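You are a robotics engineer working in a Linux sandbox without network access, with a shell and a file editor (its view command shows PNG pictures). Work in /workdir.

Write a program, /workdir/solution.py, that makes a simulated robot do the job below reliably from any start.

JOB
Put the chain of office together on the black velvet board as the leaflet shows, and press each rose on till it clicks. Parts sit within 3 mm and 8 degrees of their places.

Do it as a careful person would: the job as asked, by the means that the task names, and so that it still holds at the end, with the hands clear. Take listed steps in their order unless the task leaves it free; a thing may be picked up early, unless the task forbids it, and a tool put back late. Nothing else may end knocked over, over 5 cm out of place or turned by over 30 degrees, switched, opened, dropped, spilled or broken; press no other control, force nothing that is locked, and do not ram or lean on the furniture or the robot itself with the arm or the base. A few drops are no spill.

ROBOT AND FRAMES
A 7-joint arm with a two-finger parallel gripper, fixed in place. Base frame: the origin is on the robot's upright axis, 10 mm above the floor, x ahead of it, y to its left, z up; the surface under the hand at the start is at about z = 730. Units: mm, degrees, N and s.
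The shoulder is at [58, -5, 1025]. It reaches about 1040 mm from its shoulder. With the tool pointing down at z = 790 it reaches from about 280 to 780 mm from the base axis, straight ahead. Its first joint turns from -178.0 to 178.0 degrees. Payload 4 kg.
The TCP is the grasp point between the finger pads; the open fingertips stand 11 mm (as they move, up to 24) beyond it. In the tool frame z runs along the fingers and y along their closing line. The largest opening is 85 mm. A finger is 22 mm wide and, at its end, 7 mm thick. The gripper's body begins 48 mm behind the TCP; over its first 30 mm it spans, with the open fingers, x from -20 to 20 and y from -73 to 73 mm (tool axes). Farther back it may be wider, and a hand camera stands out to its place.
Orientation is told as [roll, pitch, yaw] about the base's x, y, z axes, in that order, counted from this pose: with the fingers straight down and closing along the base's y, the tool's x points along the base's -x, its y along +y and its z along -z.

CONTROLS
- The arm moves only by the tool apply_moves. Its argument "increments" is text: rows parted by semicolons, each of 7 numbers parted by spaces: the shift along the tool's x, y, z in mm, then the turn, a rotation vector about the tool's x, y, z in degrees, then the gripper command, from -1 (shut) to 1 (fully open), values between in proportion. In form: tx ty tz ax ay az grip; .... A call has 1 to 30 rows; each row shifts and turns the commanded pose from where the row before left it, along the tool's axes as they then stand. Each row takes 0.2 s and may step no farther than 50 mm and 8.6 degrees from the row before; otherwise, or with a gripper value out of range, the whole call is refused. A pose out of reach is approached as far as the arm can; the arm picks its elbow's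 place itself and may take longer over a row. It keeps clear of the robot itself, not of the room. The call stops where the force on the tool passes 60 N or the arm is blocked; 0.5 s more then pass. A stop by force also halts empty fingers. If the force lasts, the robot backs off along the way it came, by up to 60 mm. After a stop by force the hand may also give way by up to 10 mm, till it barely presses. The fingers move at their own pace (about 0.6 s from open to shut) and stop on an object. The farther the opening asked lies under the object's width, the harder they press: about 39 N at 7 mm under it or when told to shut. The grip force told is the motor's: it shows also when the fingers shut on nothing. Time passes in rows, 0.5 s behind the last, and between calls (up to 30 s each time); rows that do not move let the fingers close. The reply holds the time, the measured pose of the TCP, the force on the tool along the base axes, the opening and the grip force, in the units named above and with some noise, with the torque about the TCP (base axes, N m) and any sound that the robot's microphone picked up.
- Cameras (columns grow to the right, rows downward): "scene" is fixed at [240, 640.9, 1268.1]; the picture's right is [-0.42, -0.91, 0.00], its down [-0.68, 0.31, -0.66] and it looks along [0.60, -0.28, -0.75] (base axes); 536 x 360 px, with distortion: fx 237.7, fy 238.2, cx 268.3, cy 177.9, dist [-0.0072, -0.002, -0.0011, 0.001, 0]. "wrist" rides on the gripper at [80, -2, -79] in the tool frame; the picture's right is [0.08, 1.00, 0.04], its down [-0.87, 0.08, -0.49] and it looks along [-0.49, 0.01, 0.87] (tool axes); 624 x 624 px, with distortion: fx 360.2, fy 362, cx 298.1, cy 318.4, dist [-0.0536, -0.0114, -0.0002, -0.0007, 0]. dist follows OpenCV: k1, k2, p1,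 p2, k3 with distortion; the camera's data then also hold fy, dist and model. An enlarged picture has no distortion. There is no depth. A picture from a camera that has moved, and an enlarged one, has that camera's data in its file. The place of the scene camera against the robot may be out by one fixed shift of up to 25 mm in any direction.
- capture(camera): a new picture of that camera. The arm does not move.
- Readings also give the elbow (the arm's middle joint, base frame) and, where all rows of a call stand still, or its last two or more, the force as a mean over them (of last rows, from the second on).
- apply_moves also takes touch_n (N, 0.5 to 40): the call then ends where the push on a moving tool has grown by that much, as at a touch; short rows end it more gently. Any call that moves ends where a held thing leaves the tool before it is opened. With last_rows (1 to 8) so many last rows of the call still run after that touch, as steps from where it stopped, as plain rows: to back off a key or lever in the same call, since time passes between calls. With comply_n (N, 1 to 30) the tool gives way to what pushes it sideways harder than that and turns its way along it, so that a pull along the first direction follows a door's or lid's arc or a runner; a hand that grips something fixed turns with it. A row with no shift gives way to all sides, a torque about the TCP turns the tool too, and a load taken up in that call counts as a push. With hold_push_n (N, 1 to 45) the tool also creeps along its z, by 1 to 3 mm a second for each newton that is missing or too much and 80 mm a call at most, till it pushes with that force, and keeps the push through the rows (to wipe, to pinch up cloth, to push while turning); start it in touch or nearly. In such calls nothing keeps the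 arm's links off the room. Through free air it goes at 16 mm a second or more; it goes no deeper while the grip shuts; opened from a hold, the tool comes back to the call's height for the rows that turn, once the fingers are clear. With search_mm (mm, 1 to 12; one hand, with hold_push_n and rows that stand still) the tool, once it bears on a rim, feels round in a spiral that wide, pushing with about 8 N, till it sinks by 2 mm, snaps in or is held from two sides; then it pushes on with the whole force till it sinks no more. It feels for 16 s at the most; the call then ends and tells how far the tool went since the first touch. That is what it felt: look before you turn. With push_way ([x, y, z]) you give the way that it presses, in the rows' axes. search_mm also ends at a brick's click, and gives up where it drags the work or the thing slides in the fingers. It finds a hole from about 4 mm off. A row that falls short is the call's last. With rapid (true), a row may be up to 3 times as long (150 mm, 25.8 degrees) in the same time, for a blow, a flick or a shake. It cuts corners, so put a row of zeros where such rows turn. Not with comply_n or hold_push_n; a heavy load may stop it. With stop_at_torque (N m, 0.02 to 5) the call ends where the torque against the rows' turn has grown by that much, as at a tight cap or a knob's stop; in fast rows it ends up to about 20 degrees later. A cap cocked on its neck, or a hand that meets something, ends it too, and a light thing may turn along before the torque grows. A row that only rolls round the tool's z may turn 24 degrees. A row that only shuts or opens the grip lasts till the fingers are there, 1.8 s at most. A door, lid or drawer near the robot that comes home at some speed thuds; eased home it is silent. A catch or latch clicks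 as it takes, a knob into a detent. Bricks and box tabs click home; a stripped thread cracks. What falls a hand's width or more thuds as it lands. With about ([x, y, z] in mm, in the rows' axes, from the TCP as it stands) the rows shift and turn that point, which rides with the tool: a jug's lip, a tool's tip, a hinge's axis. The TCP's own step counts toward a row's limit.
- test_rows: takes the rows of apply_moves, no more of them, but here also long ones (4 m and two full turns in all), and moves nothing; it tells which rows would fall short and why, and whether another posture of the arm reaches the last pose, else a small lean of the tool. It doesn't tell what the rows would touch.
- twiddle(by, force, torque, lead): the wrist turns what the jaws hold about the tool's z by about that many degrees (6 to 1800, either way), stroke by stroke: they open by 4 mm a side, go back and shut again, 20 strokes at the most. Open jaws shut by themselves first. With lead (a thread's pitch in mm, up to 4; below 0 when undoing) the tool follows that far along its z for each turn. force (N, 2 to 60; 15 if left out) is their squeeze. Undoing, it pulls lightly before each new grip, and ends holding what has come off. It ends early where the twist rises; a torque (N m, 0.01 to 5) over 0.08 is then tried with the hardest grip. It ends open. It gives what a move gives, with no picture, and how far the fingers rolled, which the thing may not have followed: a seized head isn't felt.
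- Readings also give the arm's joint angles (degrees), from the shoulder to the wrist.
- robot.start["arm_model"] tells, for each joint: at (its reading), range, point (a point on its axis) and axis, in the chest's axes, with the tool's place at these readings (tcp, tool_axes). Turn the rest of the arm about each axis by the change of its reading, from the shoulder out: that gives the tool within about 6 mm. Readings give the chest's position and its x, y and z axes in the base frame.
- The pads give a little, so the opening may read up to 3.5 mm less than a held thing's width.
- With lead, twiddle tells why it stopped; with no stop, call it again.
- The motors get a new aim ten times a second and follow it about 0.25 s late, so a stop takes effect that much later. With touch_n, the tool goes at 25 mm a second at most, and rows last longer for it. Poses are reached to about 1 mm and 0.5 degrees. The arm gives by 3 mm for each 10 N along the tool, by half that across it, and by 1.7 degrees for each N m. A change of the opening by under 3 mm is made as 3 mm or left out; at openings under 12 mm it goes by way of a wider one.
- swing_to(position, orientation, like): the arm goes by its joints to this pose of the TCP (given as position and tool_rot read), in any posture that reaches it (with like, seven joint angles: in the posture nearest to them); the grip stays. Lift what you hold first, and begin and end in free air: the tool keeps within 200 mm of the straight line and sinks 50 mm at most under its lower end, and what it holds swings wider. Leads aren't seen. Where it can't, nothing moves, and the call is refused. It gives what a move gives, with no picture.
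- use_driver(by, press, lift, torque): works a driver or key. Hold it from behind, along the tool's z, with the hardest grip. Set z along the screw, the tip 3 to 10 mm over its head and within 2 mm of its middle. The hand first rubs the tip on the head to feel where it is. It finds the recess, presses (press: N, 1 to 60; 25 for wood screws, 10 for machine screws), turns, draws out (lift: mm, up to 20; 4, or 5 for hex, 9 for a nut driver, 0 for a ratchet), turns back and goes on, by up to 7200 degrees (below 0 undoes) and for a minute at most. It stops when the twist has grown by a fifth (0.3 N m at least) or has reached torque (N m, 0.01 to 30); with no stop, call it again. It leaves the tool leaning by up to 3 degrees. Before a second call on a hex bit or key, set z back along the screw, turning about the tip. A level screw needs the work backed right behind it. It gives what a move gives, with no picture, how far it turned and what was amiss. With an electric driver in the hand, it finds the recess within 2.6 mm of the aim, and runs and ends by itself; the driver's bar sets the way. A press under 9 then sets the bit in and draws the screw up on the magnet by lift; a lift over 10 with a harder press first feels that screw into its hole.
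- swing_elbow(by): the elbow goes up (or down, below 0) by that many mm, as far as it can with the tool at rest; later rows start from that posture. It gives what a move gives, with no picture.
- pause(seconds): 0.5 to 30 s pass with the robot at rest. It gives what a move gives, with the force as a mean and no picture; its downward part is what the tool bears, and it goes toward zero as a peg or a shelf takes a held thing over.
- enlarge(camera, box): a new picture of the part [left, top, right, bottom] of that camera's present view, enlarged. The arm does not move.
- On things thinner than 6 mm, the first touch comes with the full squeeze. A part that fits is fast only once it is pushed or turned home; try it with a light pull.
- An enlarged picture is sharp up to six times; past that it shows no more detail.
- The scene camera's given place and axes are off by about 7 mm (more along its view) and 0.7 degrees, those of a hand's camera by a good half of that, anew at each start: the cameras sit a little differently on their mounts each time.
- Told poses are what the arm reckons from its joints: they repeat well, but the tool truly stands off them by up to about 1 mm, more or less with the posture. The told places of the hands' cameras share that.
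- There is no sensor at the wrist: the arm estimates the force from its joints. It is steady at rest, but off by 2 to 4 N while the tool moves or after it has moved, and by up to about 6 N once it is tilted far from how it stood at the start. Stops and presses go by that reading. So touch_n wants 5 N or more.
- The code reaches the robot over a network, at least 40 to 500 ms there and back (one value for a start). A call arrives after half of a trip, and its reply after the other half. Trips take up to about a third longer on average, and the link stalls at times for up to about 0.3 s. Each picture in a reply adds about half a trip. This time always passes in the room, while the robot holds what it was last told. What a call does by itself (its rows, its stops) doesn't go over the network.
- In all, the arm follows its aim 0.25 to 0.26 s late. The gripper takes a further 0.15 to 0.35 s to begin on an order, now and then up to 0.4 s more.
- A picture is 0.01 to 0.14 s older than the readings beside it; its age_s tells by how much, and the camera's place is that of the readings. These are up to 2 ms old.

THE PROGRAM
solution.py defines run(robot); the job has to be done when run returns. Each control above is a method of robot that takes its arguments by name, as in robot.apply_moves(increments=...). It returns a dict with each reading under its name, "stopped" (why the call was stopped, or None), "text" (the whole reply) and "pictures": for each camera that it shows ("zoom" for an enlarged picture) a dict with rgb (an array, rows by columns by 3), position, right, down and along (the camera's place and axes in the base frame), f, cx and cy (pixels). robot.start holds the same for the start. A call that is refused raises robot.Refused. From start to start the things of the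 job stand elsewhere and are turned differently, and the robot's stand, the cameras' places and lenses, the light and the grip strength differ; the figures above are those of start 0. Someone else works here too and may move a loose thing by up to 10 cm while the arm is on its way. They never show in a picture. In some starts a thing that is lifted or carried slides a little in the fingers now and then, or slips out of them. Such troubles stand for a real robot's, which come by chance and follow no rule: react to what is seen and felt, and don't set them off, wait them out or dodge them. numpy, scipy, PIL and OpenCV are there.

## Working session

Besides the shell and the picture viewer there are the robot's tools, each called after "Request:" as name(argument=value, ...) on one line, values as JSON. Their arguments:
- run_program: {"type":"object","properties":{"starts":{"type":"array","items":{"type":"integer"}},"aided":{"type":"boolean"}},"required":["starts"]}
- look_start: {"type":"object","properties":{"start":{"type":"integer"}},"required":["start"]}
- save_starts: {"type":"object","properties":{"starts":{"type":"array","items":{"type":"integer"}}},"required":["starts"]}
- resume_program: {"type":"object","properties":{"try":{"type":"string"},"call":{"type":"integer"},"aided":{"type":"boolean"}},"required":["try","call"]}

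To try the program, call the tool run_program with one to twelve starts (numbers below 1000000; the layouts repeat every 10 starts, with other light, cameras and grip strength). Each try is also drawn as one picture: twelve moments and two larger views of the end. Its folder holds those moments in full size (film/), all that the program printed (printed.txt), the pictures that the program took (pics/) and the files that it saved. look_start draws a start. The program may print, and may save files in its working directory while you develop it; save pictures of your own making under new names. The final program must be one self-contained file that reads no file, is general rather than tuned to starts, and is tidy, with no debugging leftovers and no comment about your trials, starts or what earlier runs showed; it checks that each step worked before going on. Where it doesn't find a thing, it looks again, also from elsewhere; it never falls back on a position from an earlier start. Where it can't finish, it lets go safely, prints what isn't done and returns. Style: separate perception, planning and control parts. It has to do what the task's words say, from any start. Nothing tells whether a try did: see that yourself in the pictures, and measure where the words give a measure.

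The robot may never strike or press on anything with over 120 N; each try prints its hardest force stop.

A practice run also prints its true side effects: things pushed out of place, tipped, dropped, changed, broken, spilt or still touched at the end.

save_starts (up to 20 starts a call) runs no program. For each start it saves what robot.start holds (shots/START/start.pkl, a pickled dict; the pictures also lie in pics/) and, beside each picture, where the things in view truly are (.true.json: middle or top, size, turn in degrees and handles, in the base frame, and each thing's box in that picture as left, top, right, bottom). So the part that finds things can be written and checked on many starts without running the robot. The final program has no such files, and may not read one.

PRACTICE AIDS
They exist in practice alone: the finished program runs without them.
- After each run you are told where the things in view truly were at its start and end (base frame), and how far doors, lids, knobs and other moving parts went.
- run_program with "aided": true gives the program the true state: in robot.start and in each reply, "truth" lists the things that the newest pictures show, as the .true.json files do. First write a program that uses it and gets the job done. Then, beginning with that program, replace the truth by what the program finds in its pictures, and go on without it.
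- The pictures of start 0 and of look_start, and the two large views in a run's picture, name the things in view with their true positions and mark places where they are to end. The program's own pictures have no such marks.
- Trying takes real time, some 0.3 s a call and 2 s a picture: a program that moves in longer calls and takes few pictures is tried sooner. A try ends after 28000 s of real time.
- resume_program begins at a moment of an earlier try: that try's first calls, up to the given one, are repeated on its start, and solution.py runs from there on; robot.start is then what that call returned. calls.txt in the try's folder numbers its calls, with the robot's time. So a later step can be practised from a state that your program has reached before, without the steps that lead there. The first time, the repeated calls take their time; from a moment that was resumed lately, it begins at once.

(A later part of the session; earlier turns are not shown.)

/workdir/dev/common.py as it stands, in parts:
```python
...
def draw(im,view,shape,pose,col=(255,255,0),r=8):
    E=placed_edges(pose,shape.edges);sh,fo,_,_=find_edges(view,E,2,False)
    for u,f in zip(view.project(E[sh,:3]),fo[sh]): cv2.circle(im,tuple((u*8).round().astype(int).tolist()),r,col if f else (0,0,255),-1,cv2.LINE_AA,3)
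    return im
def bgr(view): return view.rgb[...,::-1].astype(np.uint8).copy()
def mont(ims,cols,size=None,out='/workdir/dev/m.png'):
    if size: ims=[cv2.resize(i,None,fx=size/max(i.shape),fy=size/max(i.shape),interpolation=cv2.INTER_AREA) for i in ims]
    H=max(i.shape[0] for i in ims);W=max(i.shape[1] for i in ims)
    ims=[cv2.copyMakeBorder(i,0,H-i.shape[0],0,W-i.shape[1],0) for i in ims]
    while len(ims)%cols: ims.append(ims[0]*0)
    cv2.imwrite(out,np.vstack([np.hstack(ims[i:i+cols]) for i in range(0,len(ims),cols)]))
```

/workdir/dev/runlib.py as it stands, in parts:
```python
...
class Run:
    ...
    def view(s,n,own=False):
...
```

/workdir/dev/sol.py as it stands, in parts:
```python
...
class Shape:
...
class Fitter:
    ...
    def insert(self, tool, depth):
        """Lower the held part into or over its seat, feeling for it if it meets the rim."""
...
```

View /workdir/start0/pics/000_wrist.png

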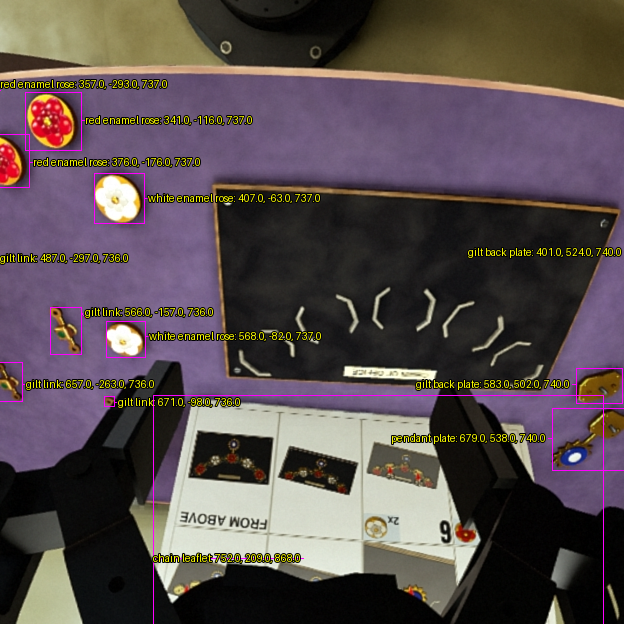

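```bash
cd /workdir && ls runs dev && cat dev/debug.py && cat dev/runlib.py dev/fits.py dev/lg.sh dev/lh.sh && cat dev/t4.py
```

```text
dev:
all.txt
base.py
common.py
debug.py
dims.py
dims2.py
e0.npy
ed.py
faults.py
fits.py
lay.py
lg.sh
lh.sh
m.png
m1.py
m2.png
meas.py
mont.py
ortho0.py
runlib.py
scenes.png
sol.py
stats.py
t1.py
t10.py
t11.py
t2.py
t3.py
t4.py
t5.py
t6.py
t7.py
t8.py
t9.py
wrists.png

runs:
002_start3
003_start0
004_start0
005_start0
006_start0
007_start1
007_start10
007_start2
007_start3
007_start4
007_start5
007_start6
007_start7
007_start8
007_start9
008_start0
009_start0
010_start0
011_start22
011_start23
011_start25
011_start29
012_start31
012_start34
012_start36
012_start37
012_start38
012_start39
014_start16
014_start39
014_start42
014_start45
015_start16
015_start39
015_start42


# ---- development hooks ----
import time as _time, traceback as _tb, pickle as _pk
np.set_printoptions(precision=2, suppress=True, linewidth=200)
_W = {}; _L = [None]; _N = [0]; _T0 = _time.time(); _FITS = []
def note(*a):
    if _L[0]:
        _L[0].write("   " + " ".join(f"{x:.3f}" if isinstance(x, float) else str(x) for x in a) + "\n"); _L[0].flush()
_USUAL = {"stopped", "text", "time_s", "position", "tool_rot", "force", "moment", "grip_width", "grasp_force", "joint angles", "elbow", "chest position", "chest axes", "pictures", "truth", "taken", "joints allow a turn about the tool's z of"}
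class _Proxy:
    def __init__(s, r): s._r = r; s.start = r.start; s.Refused = r.Refused
    def __getattr__(s, name):
        def call(**k):
            d = dict(k)
            if "increments" in d:
                R = np.array([[float(v) for v in r.split()] for r in d.pop("increments").split(";")])
                d = f"n={len(R)} d={R[:, :3].sum(0).round(1)} g={(R[-1, 6] + 1) * 42.5:.1f} {d or ''}"
            elif name == "swing_to": d = {a: np.round(b) for a, b in d.items()}
            t0 = _time.time()
            try: r = getattr(s._r, name)(**k)
            except s.Refused as e:
                note("REFUSED", name, d, e); raise
            _N[0] += 1
            t = f"#{_N[0]} {name[:7]} {d}"; _W[name] = _W.get(name, 0) + _time.time() - t0
            if "position" in r:
                t += f" -> t={r['time_s']} p={r['position']} r={r['tool_rot']} F={r['force']} w={r['grip_width']}/{r['grasp_force']} q={np.round(r['joint angles']).astype(int).tolist()}"
            if r.get("stopped"): t += " STOP=" + r["stopped"].replace("stopped in ", "").replace("the force on the tool changed by as much as was asked", "TOUCH").split("; the commanded")[0]
            x = {a: b for a, b in r.items() if a not in _USUAL and "mean" not in a and "stopped in" not in a}
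            if x: t += f" X={x}"
            _L[0].write(t + "\n"); _L[0].flush()
            return r
        return call
_locate = locate; _depth = [0]
def locate(view, shape, guess, *a, **k):
    r = _locate(view, shape, guess, *a, **k)
    if not _depth[0]:
        note("locate", shape.name, f"s={r.score:.2f}", r.pose[:3, 3], f"yaw={yaw_of(r.pose):.1f}", "d=", step_between(guess, r.pose))
        _FITS.append((_N[0], shape.name, shape.edges, r.pose, view.pose, view.blinds, r.score))
    return r
_detect = detect_parts
def detect_parts(*a, **k):
    _depth[0] += 1
    try: r = _detect(*a, **k)
    finally: _depth[0] -= 1
    note("detect", [(p.kind, *p.pose[:3, 3].round().astype(int).tolist(), round(float(p.score), 2)) for p in distinct(r)])
    return r
_transfer = Planner.transfer
def _tr(self, parts, step, *a, **k):
    t0 = _time.time(); r = _transfer(self, parts, step, *a, **k)
    if r is None: note("PLAN", step, None)
    else: note("PLAN", step, f"cost={r.cost:.0f} final={r.final} from={r.part.pose[:3, 3].round()} across={r.grip.across} cy={r.grip.centre_y:.0f} lean={np.degrees(np.arcsin(r.hold[2, 0])):.0f} twist={self.kinematics.twist(r.part.pose @ r.hold):.0f}->{self.kinematics.twist(r.goal @ r.hold):.0f} ({_time.time() - t0:.1f}s)")
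    return r
Planner.transfer = _tr
_sb = Setback.__init__
def _sbi(self, *a):
    _sb(self, *a); note("SETBACK", *a)
Setback.__init__ = _sbi
_run = run
def run(robot):
    _L[0] = open("log.txt", "w")
    try: _run(_Proxy(robot))
    except Exception:
        note("CRASH", _tb.format_exc()); print(_tb.format_exc()[-600:])
    finally:
        note("END real", _time.time() - _T0, "cpu", _time.process_time(), {k: round(v) for k, v in _W.items()}); _pk.dump(_FITS, open("fits.pkl", "wb"))
_cal = calibrate
def calibrate(s, h=None):
    r = _cal(s, h)
    if h is not None or len(s) == 7: note("calib", step_between(np.eye(4), r[0]), r[1][:3, 3], yaw_of(r[1]), r[2], "felt", h)
    return r
_dl = detect_leaning
def detect_leaning(*a, **k):
    _depth[0] += 1
    try: r = _dl(*a, **k)
    finally: _depth[0] -= 1
    note("leaning", [(p.kind, *p.pose[:3, 3].round().astype(int).tolist(), round(tilt_of(p.pose)), round(float(p.score), 2)) for p in distinct(r)])
    return r
_np = Site.note_parts
def _np2(self, *a):
    _depth[0] += 1
    try: _np(self, *a)
    finally: _depth[0] -= 1
Site.note_parts = _np2
_st = Site.set_table
def _st2(self, *a):
    _st(self, *a); L = inverse(self.table) @ self.leaflet
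    note("SITE", len(self.parts), sorted(p.kind[:3] for p in self.parts), "leaflet", L[:2, 3], yaw_of(L), self.leaflet_half, "table", self.outline_half, "bulky", self.bulky.round().tolist())
    _pk.dump((self.board, self.scale, self.leaflet, self.leaflet_half, self.outline, self.outline_half, self.bulky, [(p.kind, p.pose) for p in self.parts]), open("site.pkl", "wb"))
Site.set_table = _st2
_ls = locate_seated
def locate_seated(view, shape, guess):
    r = _ls(view, shape, guess)
    note("seated", shape.name, f"s={r.score:.2f}", "d=", step_between(guess, r.pose))
    _FITS.append((_N[0], shape.name, shape.edges, r.pose, view.pose, view.blinds, r.score))
    return r
_lower = Arm.lower
def _lower2(self, target, stride, beyond=0.0):
    r = _lower(self, target, stride, beyond)
    if stride == 1.5: note("down", step_between(target, self.pose))
    return r
Arm.lower = _lower2
from common import *
class Run:
    def __init__(s,run):
        s.run=run; s.F=pickle.load(open(f'runs/{run}/fits.pkl','rb'))
        s.lines=open(f'runs/{run}/log.txt').read().split('\n')
        L=[l.split() for l in s.lines if l.startswith('#') and l.split()[1] in('enlarge','capture')]
        s.files=dict(zip([int(l[0][1:]) for l in L],[f for f in sorted(glob.glob(f'runs/{run}/pics/*.png'),key=lambda f:int(os.path.basename(f).split('_')[0])) if '/000_' not in f][-len(L):]))
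        S=pickle.load(open(f'runs/{run}/site.pkl','rb'))
        s.site=Site(S[0],S[1]); s.site.leaflet,s.site.leaflet_half,s.site.outline,s.site.outline_half,s.site.bulky=S[2:7]; s.parts=S[7]
        s.steps=leaflet_steps(s.site)
    def view(s,n,own=False):
        v=View(pic(s.files[n]))
        last=[f for f in s.F if f[1]!='marked board'][0]
        err=inverse(View(pic(s.files[last[0]])).told)@last[4]
        v.pose=v.told@err
        for f in s.F:
            if f[0]==n: v.pose,v.blinds=f[4],f[5][:None if own else 13]
        return v
from common import *
# fits.py run cols size n1 n2 ... (call numbers)
run=sys.argv[1];F=pickle.load(open(f'runs/{run}/fits.pkl','rb'))
L=[l.split() for l in open(f'runs/{run}/log.txt') if l.startswith('#') and l.split()[1] in('enlarge','capture')]
files=dict(zip([int(l[0][1:]) for l in L],[f for f in sorted(glob.glob(f'runs/{run}/pics/*.png'),key=lambda f:int(os.path.basename(f).split('_')[0])) if '/000_' not in f][-len(L):]))
def view_at(n):
    v=View(pic(files[n]))
    for f in F:
        if f[0]==n: v.pose,v.blinds=f[4],f[5]
    return v
if __name__=='__main__':
  ims=[]
  for a in sys.argv[4:]:
    n=abs(int(a));v=view_at(n);im=bgr(v);t=f'#{n}'
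    for f in F:
        if f[0]==n and int(a)>0:
            draw(im,v,Shape('',f[2],0,0),f[3]);t+=f' {f[1]} {f[6]:.2f}'
    cv2.putText(im,t,(4,22),0,0.7,(0,255,255),2);ims.append(im)
  mont(ims,int(sys.argv[2]),int(sys.argv[3]))
#!/bin/sh
# lg.sh run : compact log
sed -e "s/ X={\"joints allow[^]]*\]}//; s/\"joints allow[^]]*\]//" -e 's/apply_m //' -e 's/, /,/g' -e 's/  */ /g' /workdir/runs/$1/log.txt | grep -v -e '^#[0-9]* enlarge' -e '^#[0-9]* capture'
#!/bin/sh
# lh.sh run : notes with the number of the last call
awk '/^#/{n=$1; if ($0 ~ /STOP|heard/ || ($3=="n=1" && $0 ~ /g=0.0/ && $0 ~ /d=\[0. 0. 0.\]/)) {s=$0; sub(/apply_m.*-> t=[0-9.]*/,"",s); sub(/ r=\[[^]]*\]/,"",s); sub(/q=\[[^]]*\]/,"",s); print s}; next} {print n, $0}' /workdir/runs/$1/log.txt | sed -e 's/, /,/g' -e 's/  */ /g' -e "s/'//g" | grep -v ' detect '
from common import *
def site_of(s):
    T=truth(s);z=T[0]['foot_top_z'][0];L=s%10 or 10
    st=pickle.load(open(f'shots/{s}/start.pkl','rb'));sc=[t for t in T if 'pend' in t['name']][0]['size'][1]/114.5
    B=pickle.load(open(f'/tmp/b{L}.pkl','rb'));i=int(np.argmax([b[1] for b in B]))
    site=Site(frame((*B[i][0][:2,3],z+11*sc),yaw_of(B[i][0])),sc)
    v=View(pic(sorted(glob.glob(f'runs/007_start{L}/pics/*wrist.png'))[1:][i]))
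    site.leaflet,site.leaflet_half=find_leaflet(v,raised(B[i][0],-11))
    site.outline,site.outline_half=site.table@frame((0,88,0)),np.array([590,292.])
    for t in T:
        if t['name'] in KIND:
            k=KIND[t['name']].split();p=frame((*t['centre'][:2],z),t['yaw'])
            if k[-1]=='pendant':p=p@frame((0,36.5*sc,0))
            site.parts.append(Part(site.shapes[k[-1]],p,k[0] if len(k)>1 else ''))
    return st,site
if __name__=='__main__':
  for s in (10,1,2,3,4,5,6,7,8,9):
    st,site=site_of(s);pl=Planner(Arm(type("R",(),{"start":st})).kinematics,site);placed=[];o=[];t0=time.time()
    for step in leaflet_steps(site):
        for n in range(3):
            t=pl.transfer([p for p in site.parts if p.kind==step.kind and p not in placed],step)
            if t is None: o.append(f'{step}:NONE');break
            o.append(f"{step.kind[:2]}{'' if t.final else '*'}:{t.cost:.0f}/a{t.grip.across}/l{np.degrees(np.arcsin(t.hold[2,0])):.0f}")
            t.part.pose=t.goal
            if t.final: placed.append(t.part);t.part.step=step;break
    print(s,' '.join(o),f'{time.time()-t0:.0f}s')
```

```bash
cd /workdir && cat dev/common.py && ls runs/012_start31/pics | grep wrist.png | head; python - <<'E'
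import sys; sys.path.insert(0,'dev')
from common import *
ims=[]
for r in ('012_start31','012_start34','012_start36','012_start37','012_start38','015_start39'):
    fs=sorted(glob.glob(f'runs/{r}/pics/*wrist.png'),key=lambda f:int(os.path.basename(f).split('_')[0]))
    print(r,[os.path.basename(f) for f in fs[:8]])
    f=[f for f in fs if int(os.path.basename(f).split('_')[0])>8][0]
    ims.append(cv2.imread(f))
mont(ims,3,500)
E
```

```text
import sys,json,pickle,glob,time,os
import numpy as np,cv2
np.set_printoptions(precision=2,suppress=True,linewidth=170)
_src=''.join(open(f).read() for f in sorted(glob.glob('/workdir/src/[a-z]_*.py')))
open('/workdir/dev/sol.py','w').write(_src)
from sol import *
import sol
def pic(f):
    f=f.rsplit('.',1)[0] if f.endswith(('.png','.json')) else f
    c=json.load(open(f+'.json')); c={k:(np.array(v,float) if isinstance(v,list) else v) for k,v in c.items()}
    c['rgb']=cv2.imread(f+'.png')[...,::-1].copy(); return c
def truth(s):
    th={}
    for c in ['scene','wrist']:
        for t in json.load(open(f'/workdir/shots/{s}/pics/000_{c}.true.json'))['things']:
            if 'size' in t: th[(t['name'],tuple(t['centre']))]=t
    return list(th.values())
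KIND={'gilt back plate':'plate','pendant plate':'pendant','gilt link':'link','red enamel rose':'red rose','white enamel rose':'white rose'}
def draw(im,view,shape,pose,col=(255,255,0),r=8):
    E=placed_edges(pose,shape.edges);sh,fo,_,_=find_edges(view,E,2,False)
    for u,f in zip(view.project(E[sh,:3]),fo[sh]): cv2.circle(im,tuple((u*8).round().astype(int).tolist()),r,col if f else (0,0,255),-1,cv2.LINE_AA,3)
    return im
def bgr(view): return view.rgb[...,::-1].astype(np.uint8).copy()
def mont(ims,cols,size=None,out='/workdir/dev/m.png'):
    if size: ims=[cv2.resize(i,None,fx=size/max(i.shape),fy=size/max(i.shape),interpolation=cv2.INTER_AREA) for i in ims]
    H=max(i.shape[0] for i in ims);W=max(i.shape[1] for i in ims)
    ims=[cv2.copyMakeBorder(i,0,H-i.shape[0],0,W-i.shape[1],0) for i in ims]
    while len(ims)%cols: ims.append(ims[0]*0)
    cv2.imwrite(out,np.vstack([np.hstack(ims[i:i+cols]) for i in range(0,len(ims),cols)]))
000_wrist.png
003_wrist.png
005_wrist.png
044_wrist.png
050_wrist.png
054_wrist.png
061_wrist.png
066_wrist.png
012_start31 ['000_wrist.png', '003_wrist.png', '005_wrist.png', '044_wrist.png', '050_wrist.png', '054_wrist.png', '061_wrist.png', '066_wrist.png']
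012_start34 ['000_wrist.png', '003_wrist.png', '005_wrist.png', '039_wrist.png', '046_wrist.png', '050_wrist.png', '057_wrist.png', '061_wrist.png']
012_start36 ['000_wrist.png', '003_wrist.png', '005_wrist.png', '041_wrist.png', '048_wrist.png', '052_wrist.png', '059_wrist.png', '063_wrist.png']
012_start37 ['000_wrist.png', '003_wrist.png', '005_wrist.png', '040_wrist.png', '046_wrist.png', '050_wrist.png', '057_wrist.png', '061_wrist.png']
012_start38 ['000_wrist.png', '003_wrist.png', '005_wrist.png', '041_wrist.png', '048_wrist.png', '052_wrist.png', '059_wrist.png', '064_wrist.png']
015_start39 ['000_wrist.png', '004_wrist.png', '006_wrist.png', '042_wrist.png', '048_wrist.png', '052_wrist.png', '059_wrist.png', '063_wrist.png']
```

View /workdir/dev/m.png

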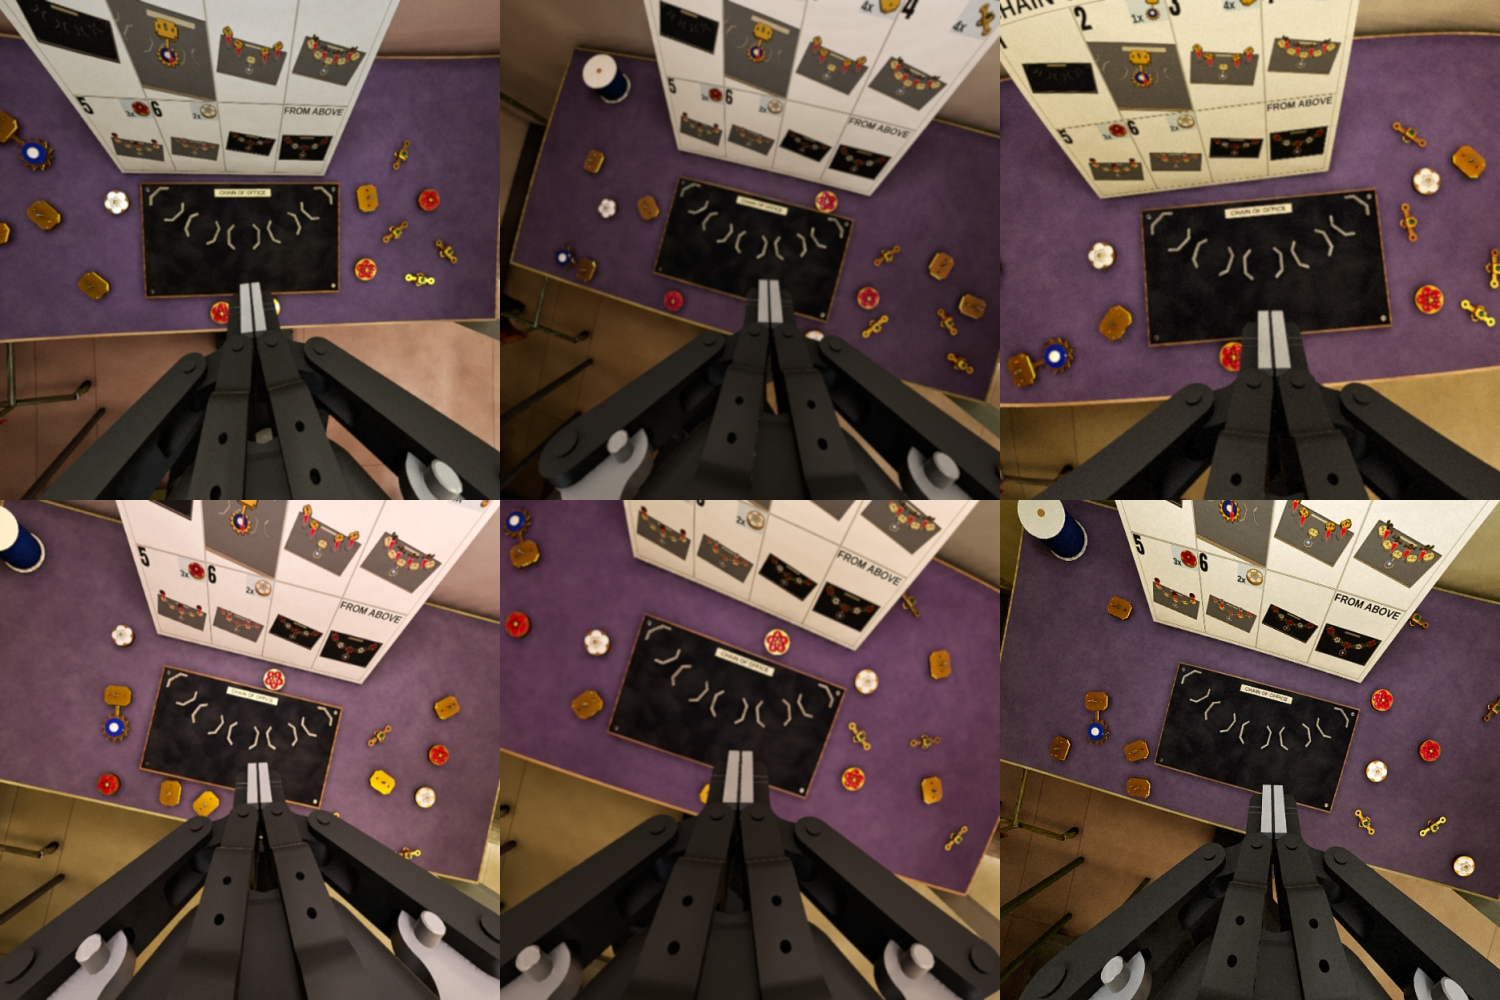

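```bash
cd /workdir && for r in runs/01[012]*; do echo "== $r"; grep -n -B3 'SETBACK it slipped' $r/log.txt | grep -v 'PLAN\|locate' | sed -e 's/q=\[[^]]*\]//' -e 's/  */ /g' -e 's/apply_m //' | cut -c1-230; done
```

```text
== runs/010_start0
== runs/011_start22
== runs/011_start23
== runs/011_start25
== runs/011_start29
== runs/012_start31
307-#215 n=5 d=[-0. -0.8 13.4] g=56.5 {'touch_n': 7.0} -> t=461.2 p=[681.2, -269.1, 766.0] r=[0.2, -0.2, -98.6] F=[0.5, -0.1, 1.6] w=56.3/0.1 
308-#216 n=1 d=[0. 0. 0.] g=0.0 -> t=463.5 p=[681.2, -269.0, 766.1] r=[0.2, -0.2, -98.6] F=[0.6, -0.2, 1.6] w=45.2/87.1 
309-#217 n=5 d=[ 0.3 0.8 -50.6] g=0.0 -> t=465.4 p=[682.7, -267.9, 815.1] r=[0.1, -0.1, -98.6] F=[0.3, -1.5, 0.7] w=15.1/2.8 STOP=row 5: the held thing left the tool
310: SETBACK it slipped out of the fingers
== runs/012_start34
137-#95 n=8 d=[30.6 44.2 30.9] g=0.0 -> t=200.3 p=[300.6, 534.7, 799.3] r=[-0.2, 0.6, -71.8] F=[-0.3, 0.3, -0.2] w=22.0/2.5 STOP=row 6: the held thing left the tool
138: SETBACK it slipped out of the fingers
--
195-#137 n=1 d=[0. 0. 0.] g=0.0 -> t=262.7 p=[228.9, 499.5, 770.3] r=[0.1, -0.1, -67.1] F=[1.1, 1.1, -0.1] w=42.6/36.2 
196-#138 n=4 d=[ -0.2 0.2 -36.2] g=0.0 -> t=264.1 p=[229.3, 499.3, 806.8] r=[0.1, -0.1, -67.1] F=[1.4, -0.4, -0.1] w=42.6/36.5 
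197-#139 n=18 d=[ 3.6 137.9 0.4] g=0.0 -> t=265.8 p=[264.4, 469.2, 806.6] r=[-0.1, -0.1, -103.1] F=[-0.2, 0.4, -2.9] w=10.3/2.6 STOP=row 5: the held thing left the tool
198: SETBACK it slipped out of the fingers
--
299-#211 n=1 d=[0. 0. 0.] g=0.0 -> t=377.2 p=[615.1, 90.9, 763.8] r=[-0.2, 0.1, 91.9] F=[0.4, 0.9, -0.1] w=16.0/37.0 
300-#212 n=5 d=[ 0.6 0.6 -48.6] g=0.0 -> t=378.9 p=[614.2, 90.6, 812.4] r=[-0.1, 0.1, 91.9] F=[1.2, 1.0, -0.1] w=16.0/36.6 
301-#213 n=27 d=[-124.6 -222. -0.2] g=0.0 -> t=383.0 p=[401.9, 327.6, 813.7] r=[0.0, 0.2, -128.8] F=[0.3, -1.0, -0.6] w=0.0/28.8 STOP=row 19: the held thing left the tool
302: SETBACK it slipped out of the fingers
--
345-#243 n=7 d=[ 31.2 -44.5 19.1] g=0.0 -> t=427.1 p=[375.2, 436.3, 793.8] r=[-0.7, -1.3, 144.5] F=[0.8, -0.2, 0.8] w=0.0/28.9 STOP=row 7: the held thing left the tool
346: SETBACK it slipped out of the fingers
== runs/012_start36
== runs/012_start37
330-#231 n=1 d=[0. 0. 0.] g=0.0 -> t=359.8 p=[475.6, 423.3, 759.3] r=[-0.2, 5.1, -100.7] F=[0.7, 0.6, 2.1] w=42.0/35.7 
331-#232 n=4 d=[ 4.5 -0.4 -46.7] g=0.0 -> t=361.2 p=[474.9, 423.8, 806.0] r=[0.3, 4.9, -101.2] F=[1.3, 0.5, -0.5] w=42.0/35.7 
332-#233 n=7 d=[ -5.9 195.5 -0.1] g=0.0 -> t=362.5 p=[555.8, 378.4, 805.6] r=[0.0, 4.9, -118.7] F=[1.3, -0.2, 1.1] w=0.0/9.7 STOP=row 4: the held thing left the tool
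333: SETBACK it slipped out of the fingers
== runs/012_start38
== runs/012_start39
```

```bash
cd /workdir && cat > dev/multi.py <<'E'
from runlib import *
# multi.py cols size run:n ... (negative n: no overlay)
R={};ims=[]
for a in sys.argv[3:]:
    r,n=a.split(':');k=int(n);n=abs(k);R.setdefault(r,Run(r));v=R[r].view(n);im=bgr(v);t=f'{r} #{n}'
    for f in R[r].F:
        if f[0]==n and k>0: draw(im,v,Shape('',f[2],0,0),f[3]);t+=f' {f[1]} {f[6]:.2f}'
    cv2.putText(im,t,(4,22),0,0.7,(0,255,255),2);ims.append(im)
mont(ims,int(sys.argv[1]),int(sys.argv[2]))
E
python dev/multi.py 4 380 015_start39:-341 015_start39:-374 015_start16:-299 015_start16:-305 015_start42:-514 015_start42:-527 015_start42:-540 012_start31:-212 2>&1 | tail -3; sh dev/lh.sh 015_start42 | grep -n -A14 'INJECT early' | cut -c1-200
```

```text
    v=View(pic(s.files[n]))
               ~~~~~~~^^^
KeyError: 212
189:#387 INJECT early release
190-#389 locate rose s=0.48 [283.43 453.91 796.78] yaw=24.6 d= [ 3.05 -5. 0.07 1.84 1.14 3.62]
191-#389 locate post s=0.76 [335.66 462.39 774.43] yaw=-51.9 d= [ 0.51 0.33 0.22 0.01 0.01 -0.32]
192-#391 locate rose s=0.45 [336.34 462.19 784.93] yaw=18.4 d= [-0.04 -0.2 0.29 0. -0.26 -1.5 ]
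193-#398 locate rose s=0.31 [335.3 460.63 783.29] yaw=40.0 d= [-0.75 -2.12 -0.72 1.24 -1.75 19.9 ]
194-#398 SETBACK it isnt where it was
195-#402 leaning [(red rose,333,467,781,19,0.81),(white rose,276,417,724,2,0.7)]
196-#404 seated link s=0.67 d= [-0.09 -0.33 0.65 -1.5 0.44 0.46]
197-#405 seated link s=0.72 d= [ 0.67 0.15 -0.06 -0.27 0.2 -0.13]
198-#405 PLAN red rose on plate 3 cost=51 final=False from=[333. 467. 781.] across=54 cy=0 lean=0 twist=-115->-119 (0.3s)
199-#407 locate rose s=0.97 [332.51 467.33 780.1 ] yaw=163.7 d= [-0.4 -0.02 -1.17 0.65 1.83 -0.21]
200-#410 p=[332.3,468.1,804.9] F=[-1.4,0.1,-1.7] w=42.9/33.1 
201-#414 p=[229.8,501.3,791.5] F=[0.6,0.6,-0.3] w=42.9/33.4 STOP=row 7: TOUCH
202-#415 p=[229.0,501.6,791.2] F=[0.6,-0.3,0.9] w=42.9/32.9 STOP=row 3: TOUCH
203-#418 locate rose s=1.00 [229.56 501.16 761.49] yaw=168.4 d= [0.14 0.24 0.08 0.21 0.21 0.02]
```

View /workdir/dev/m.png

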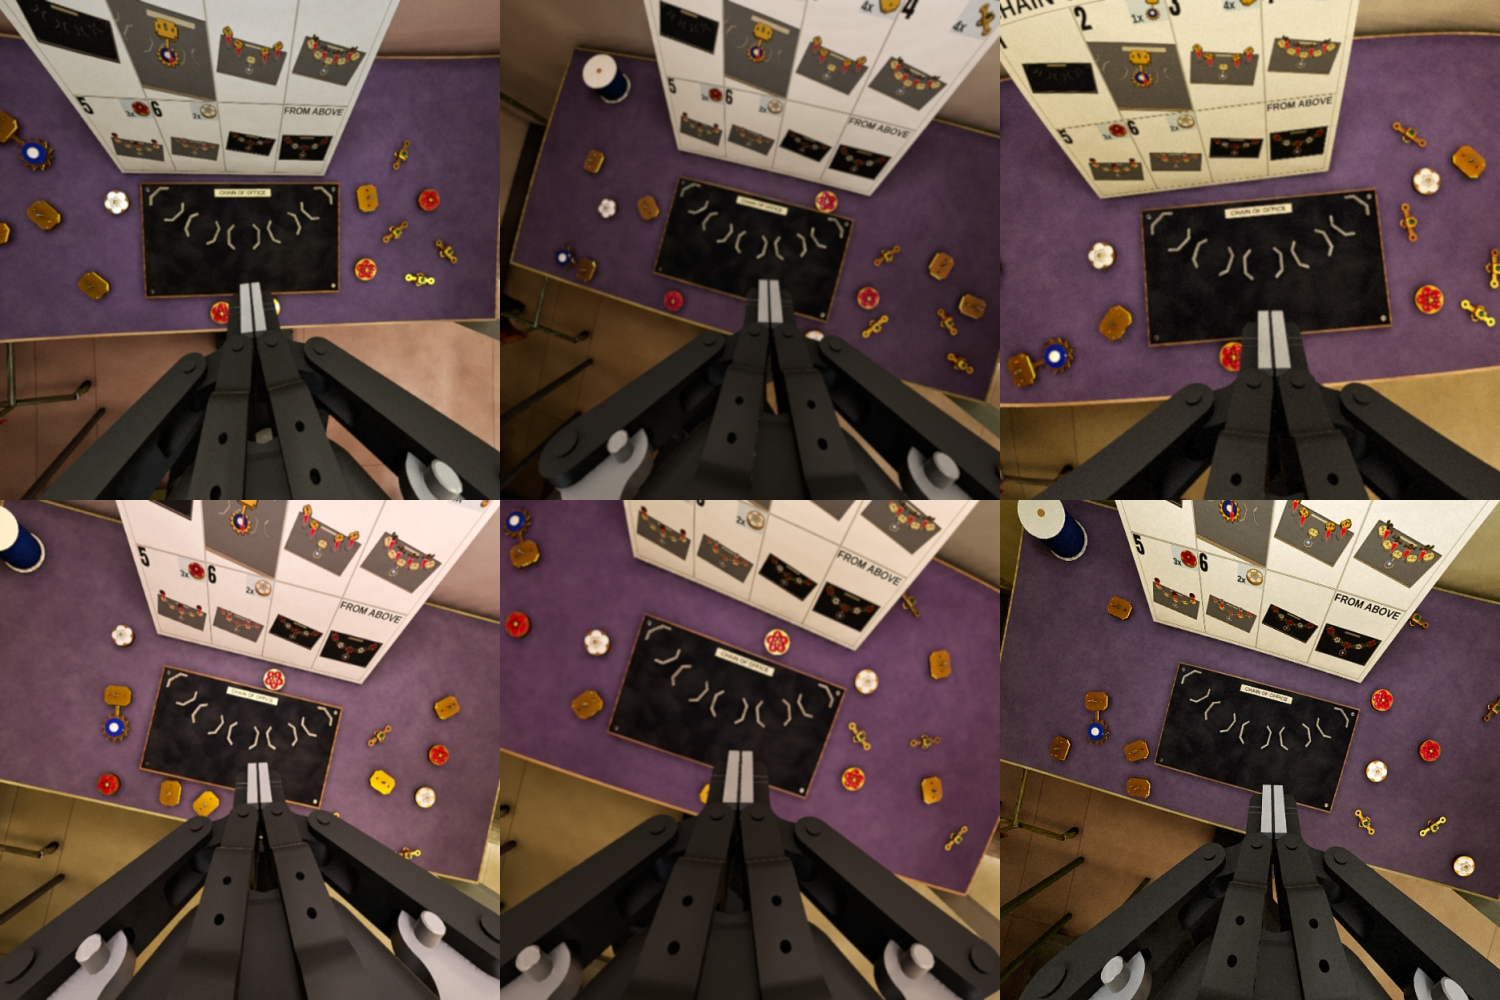

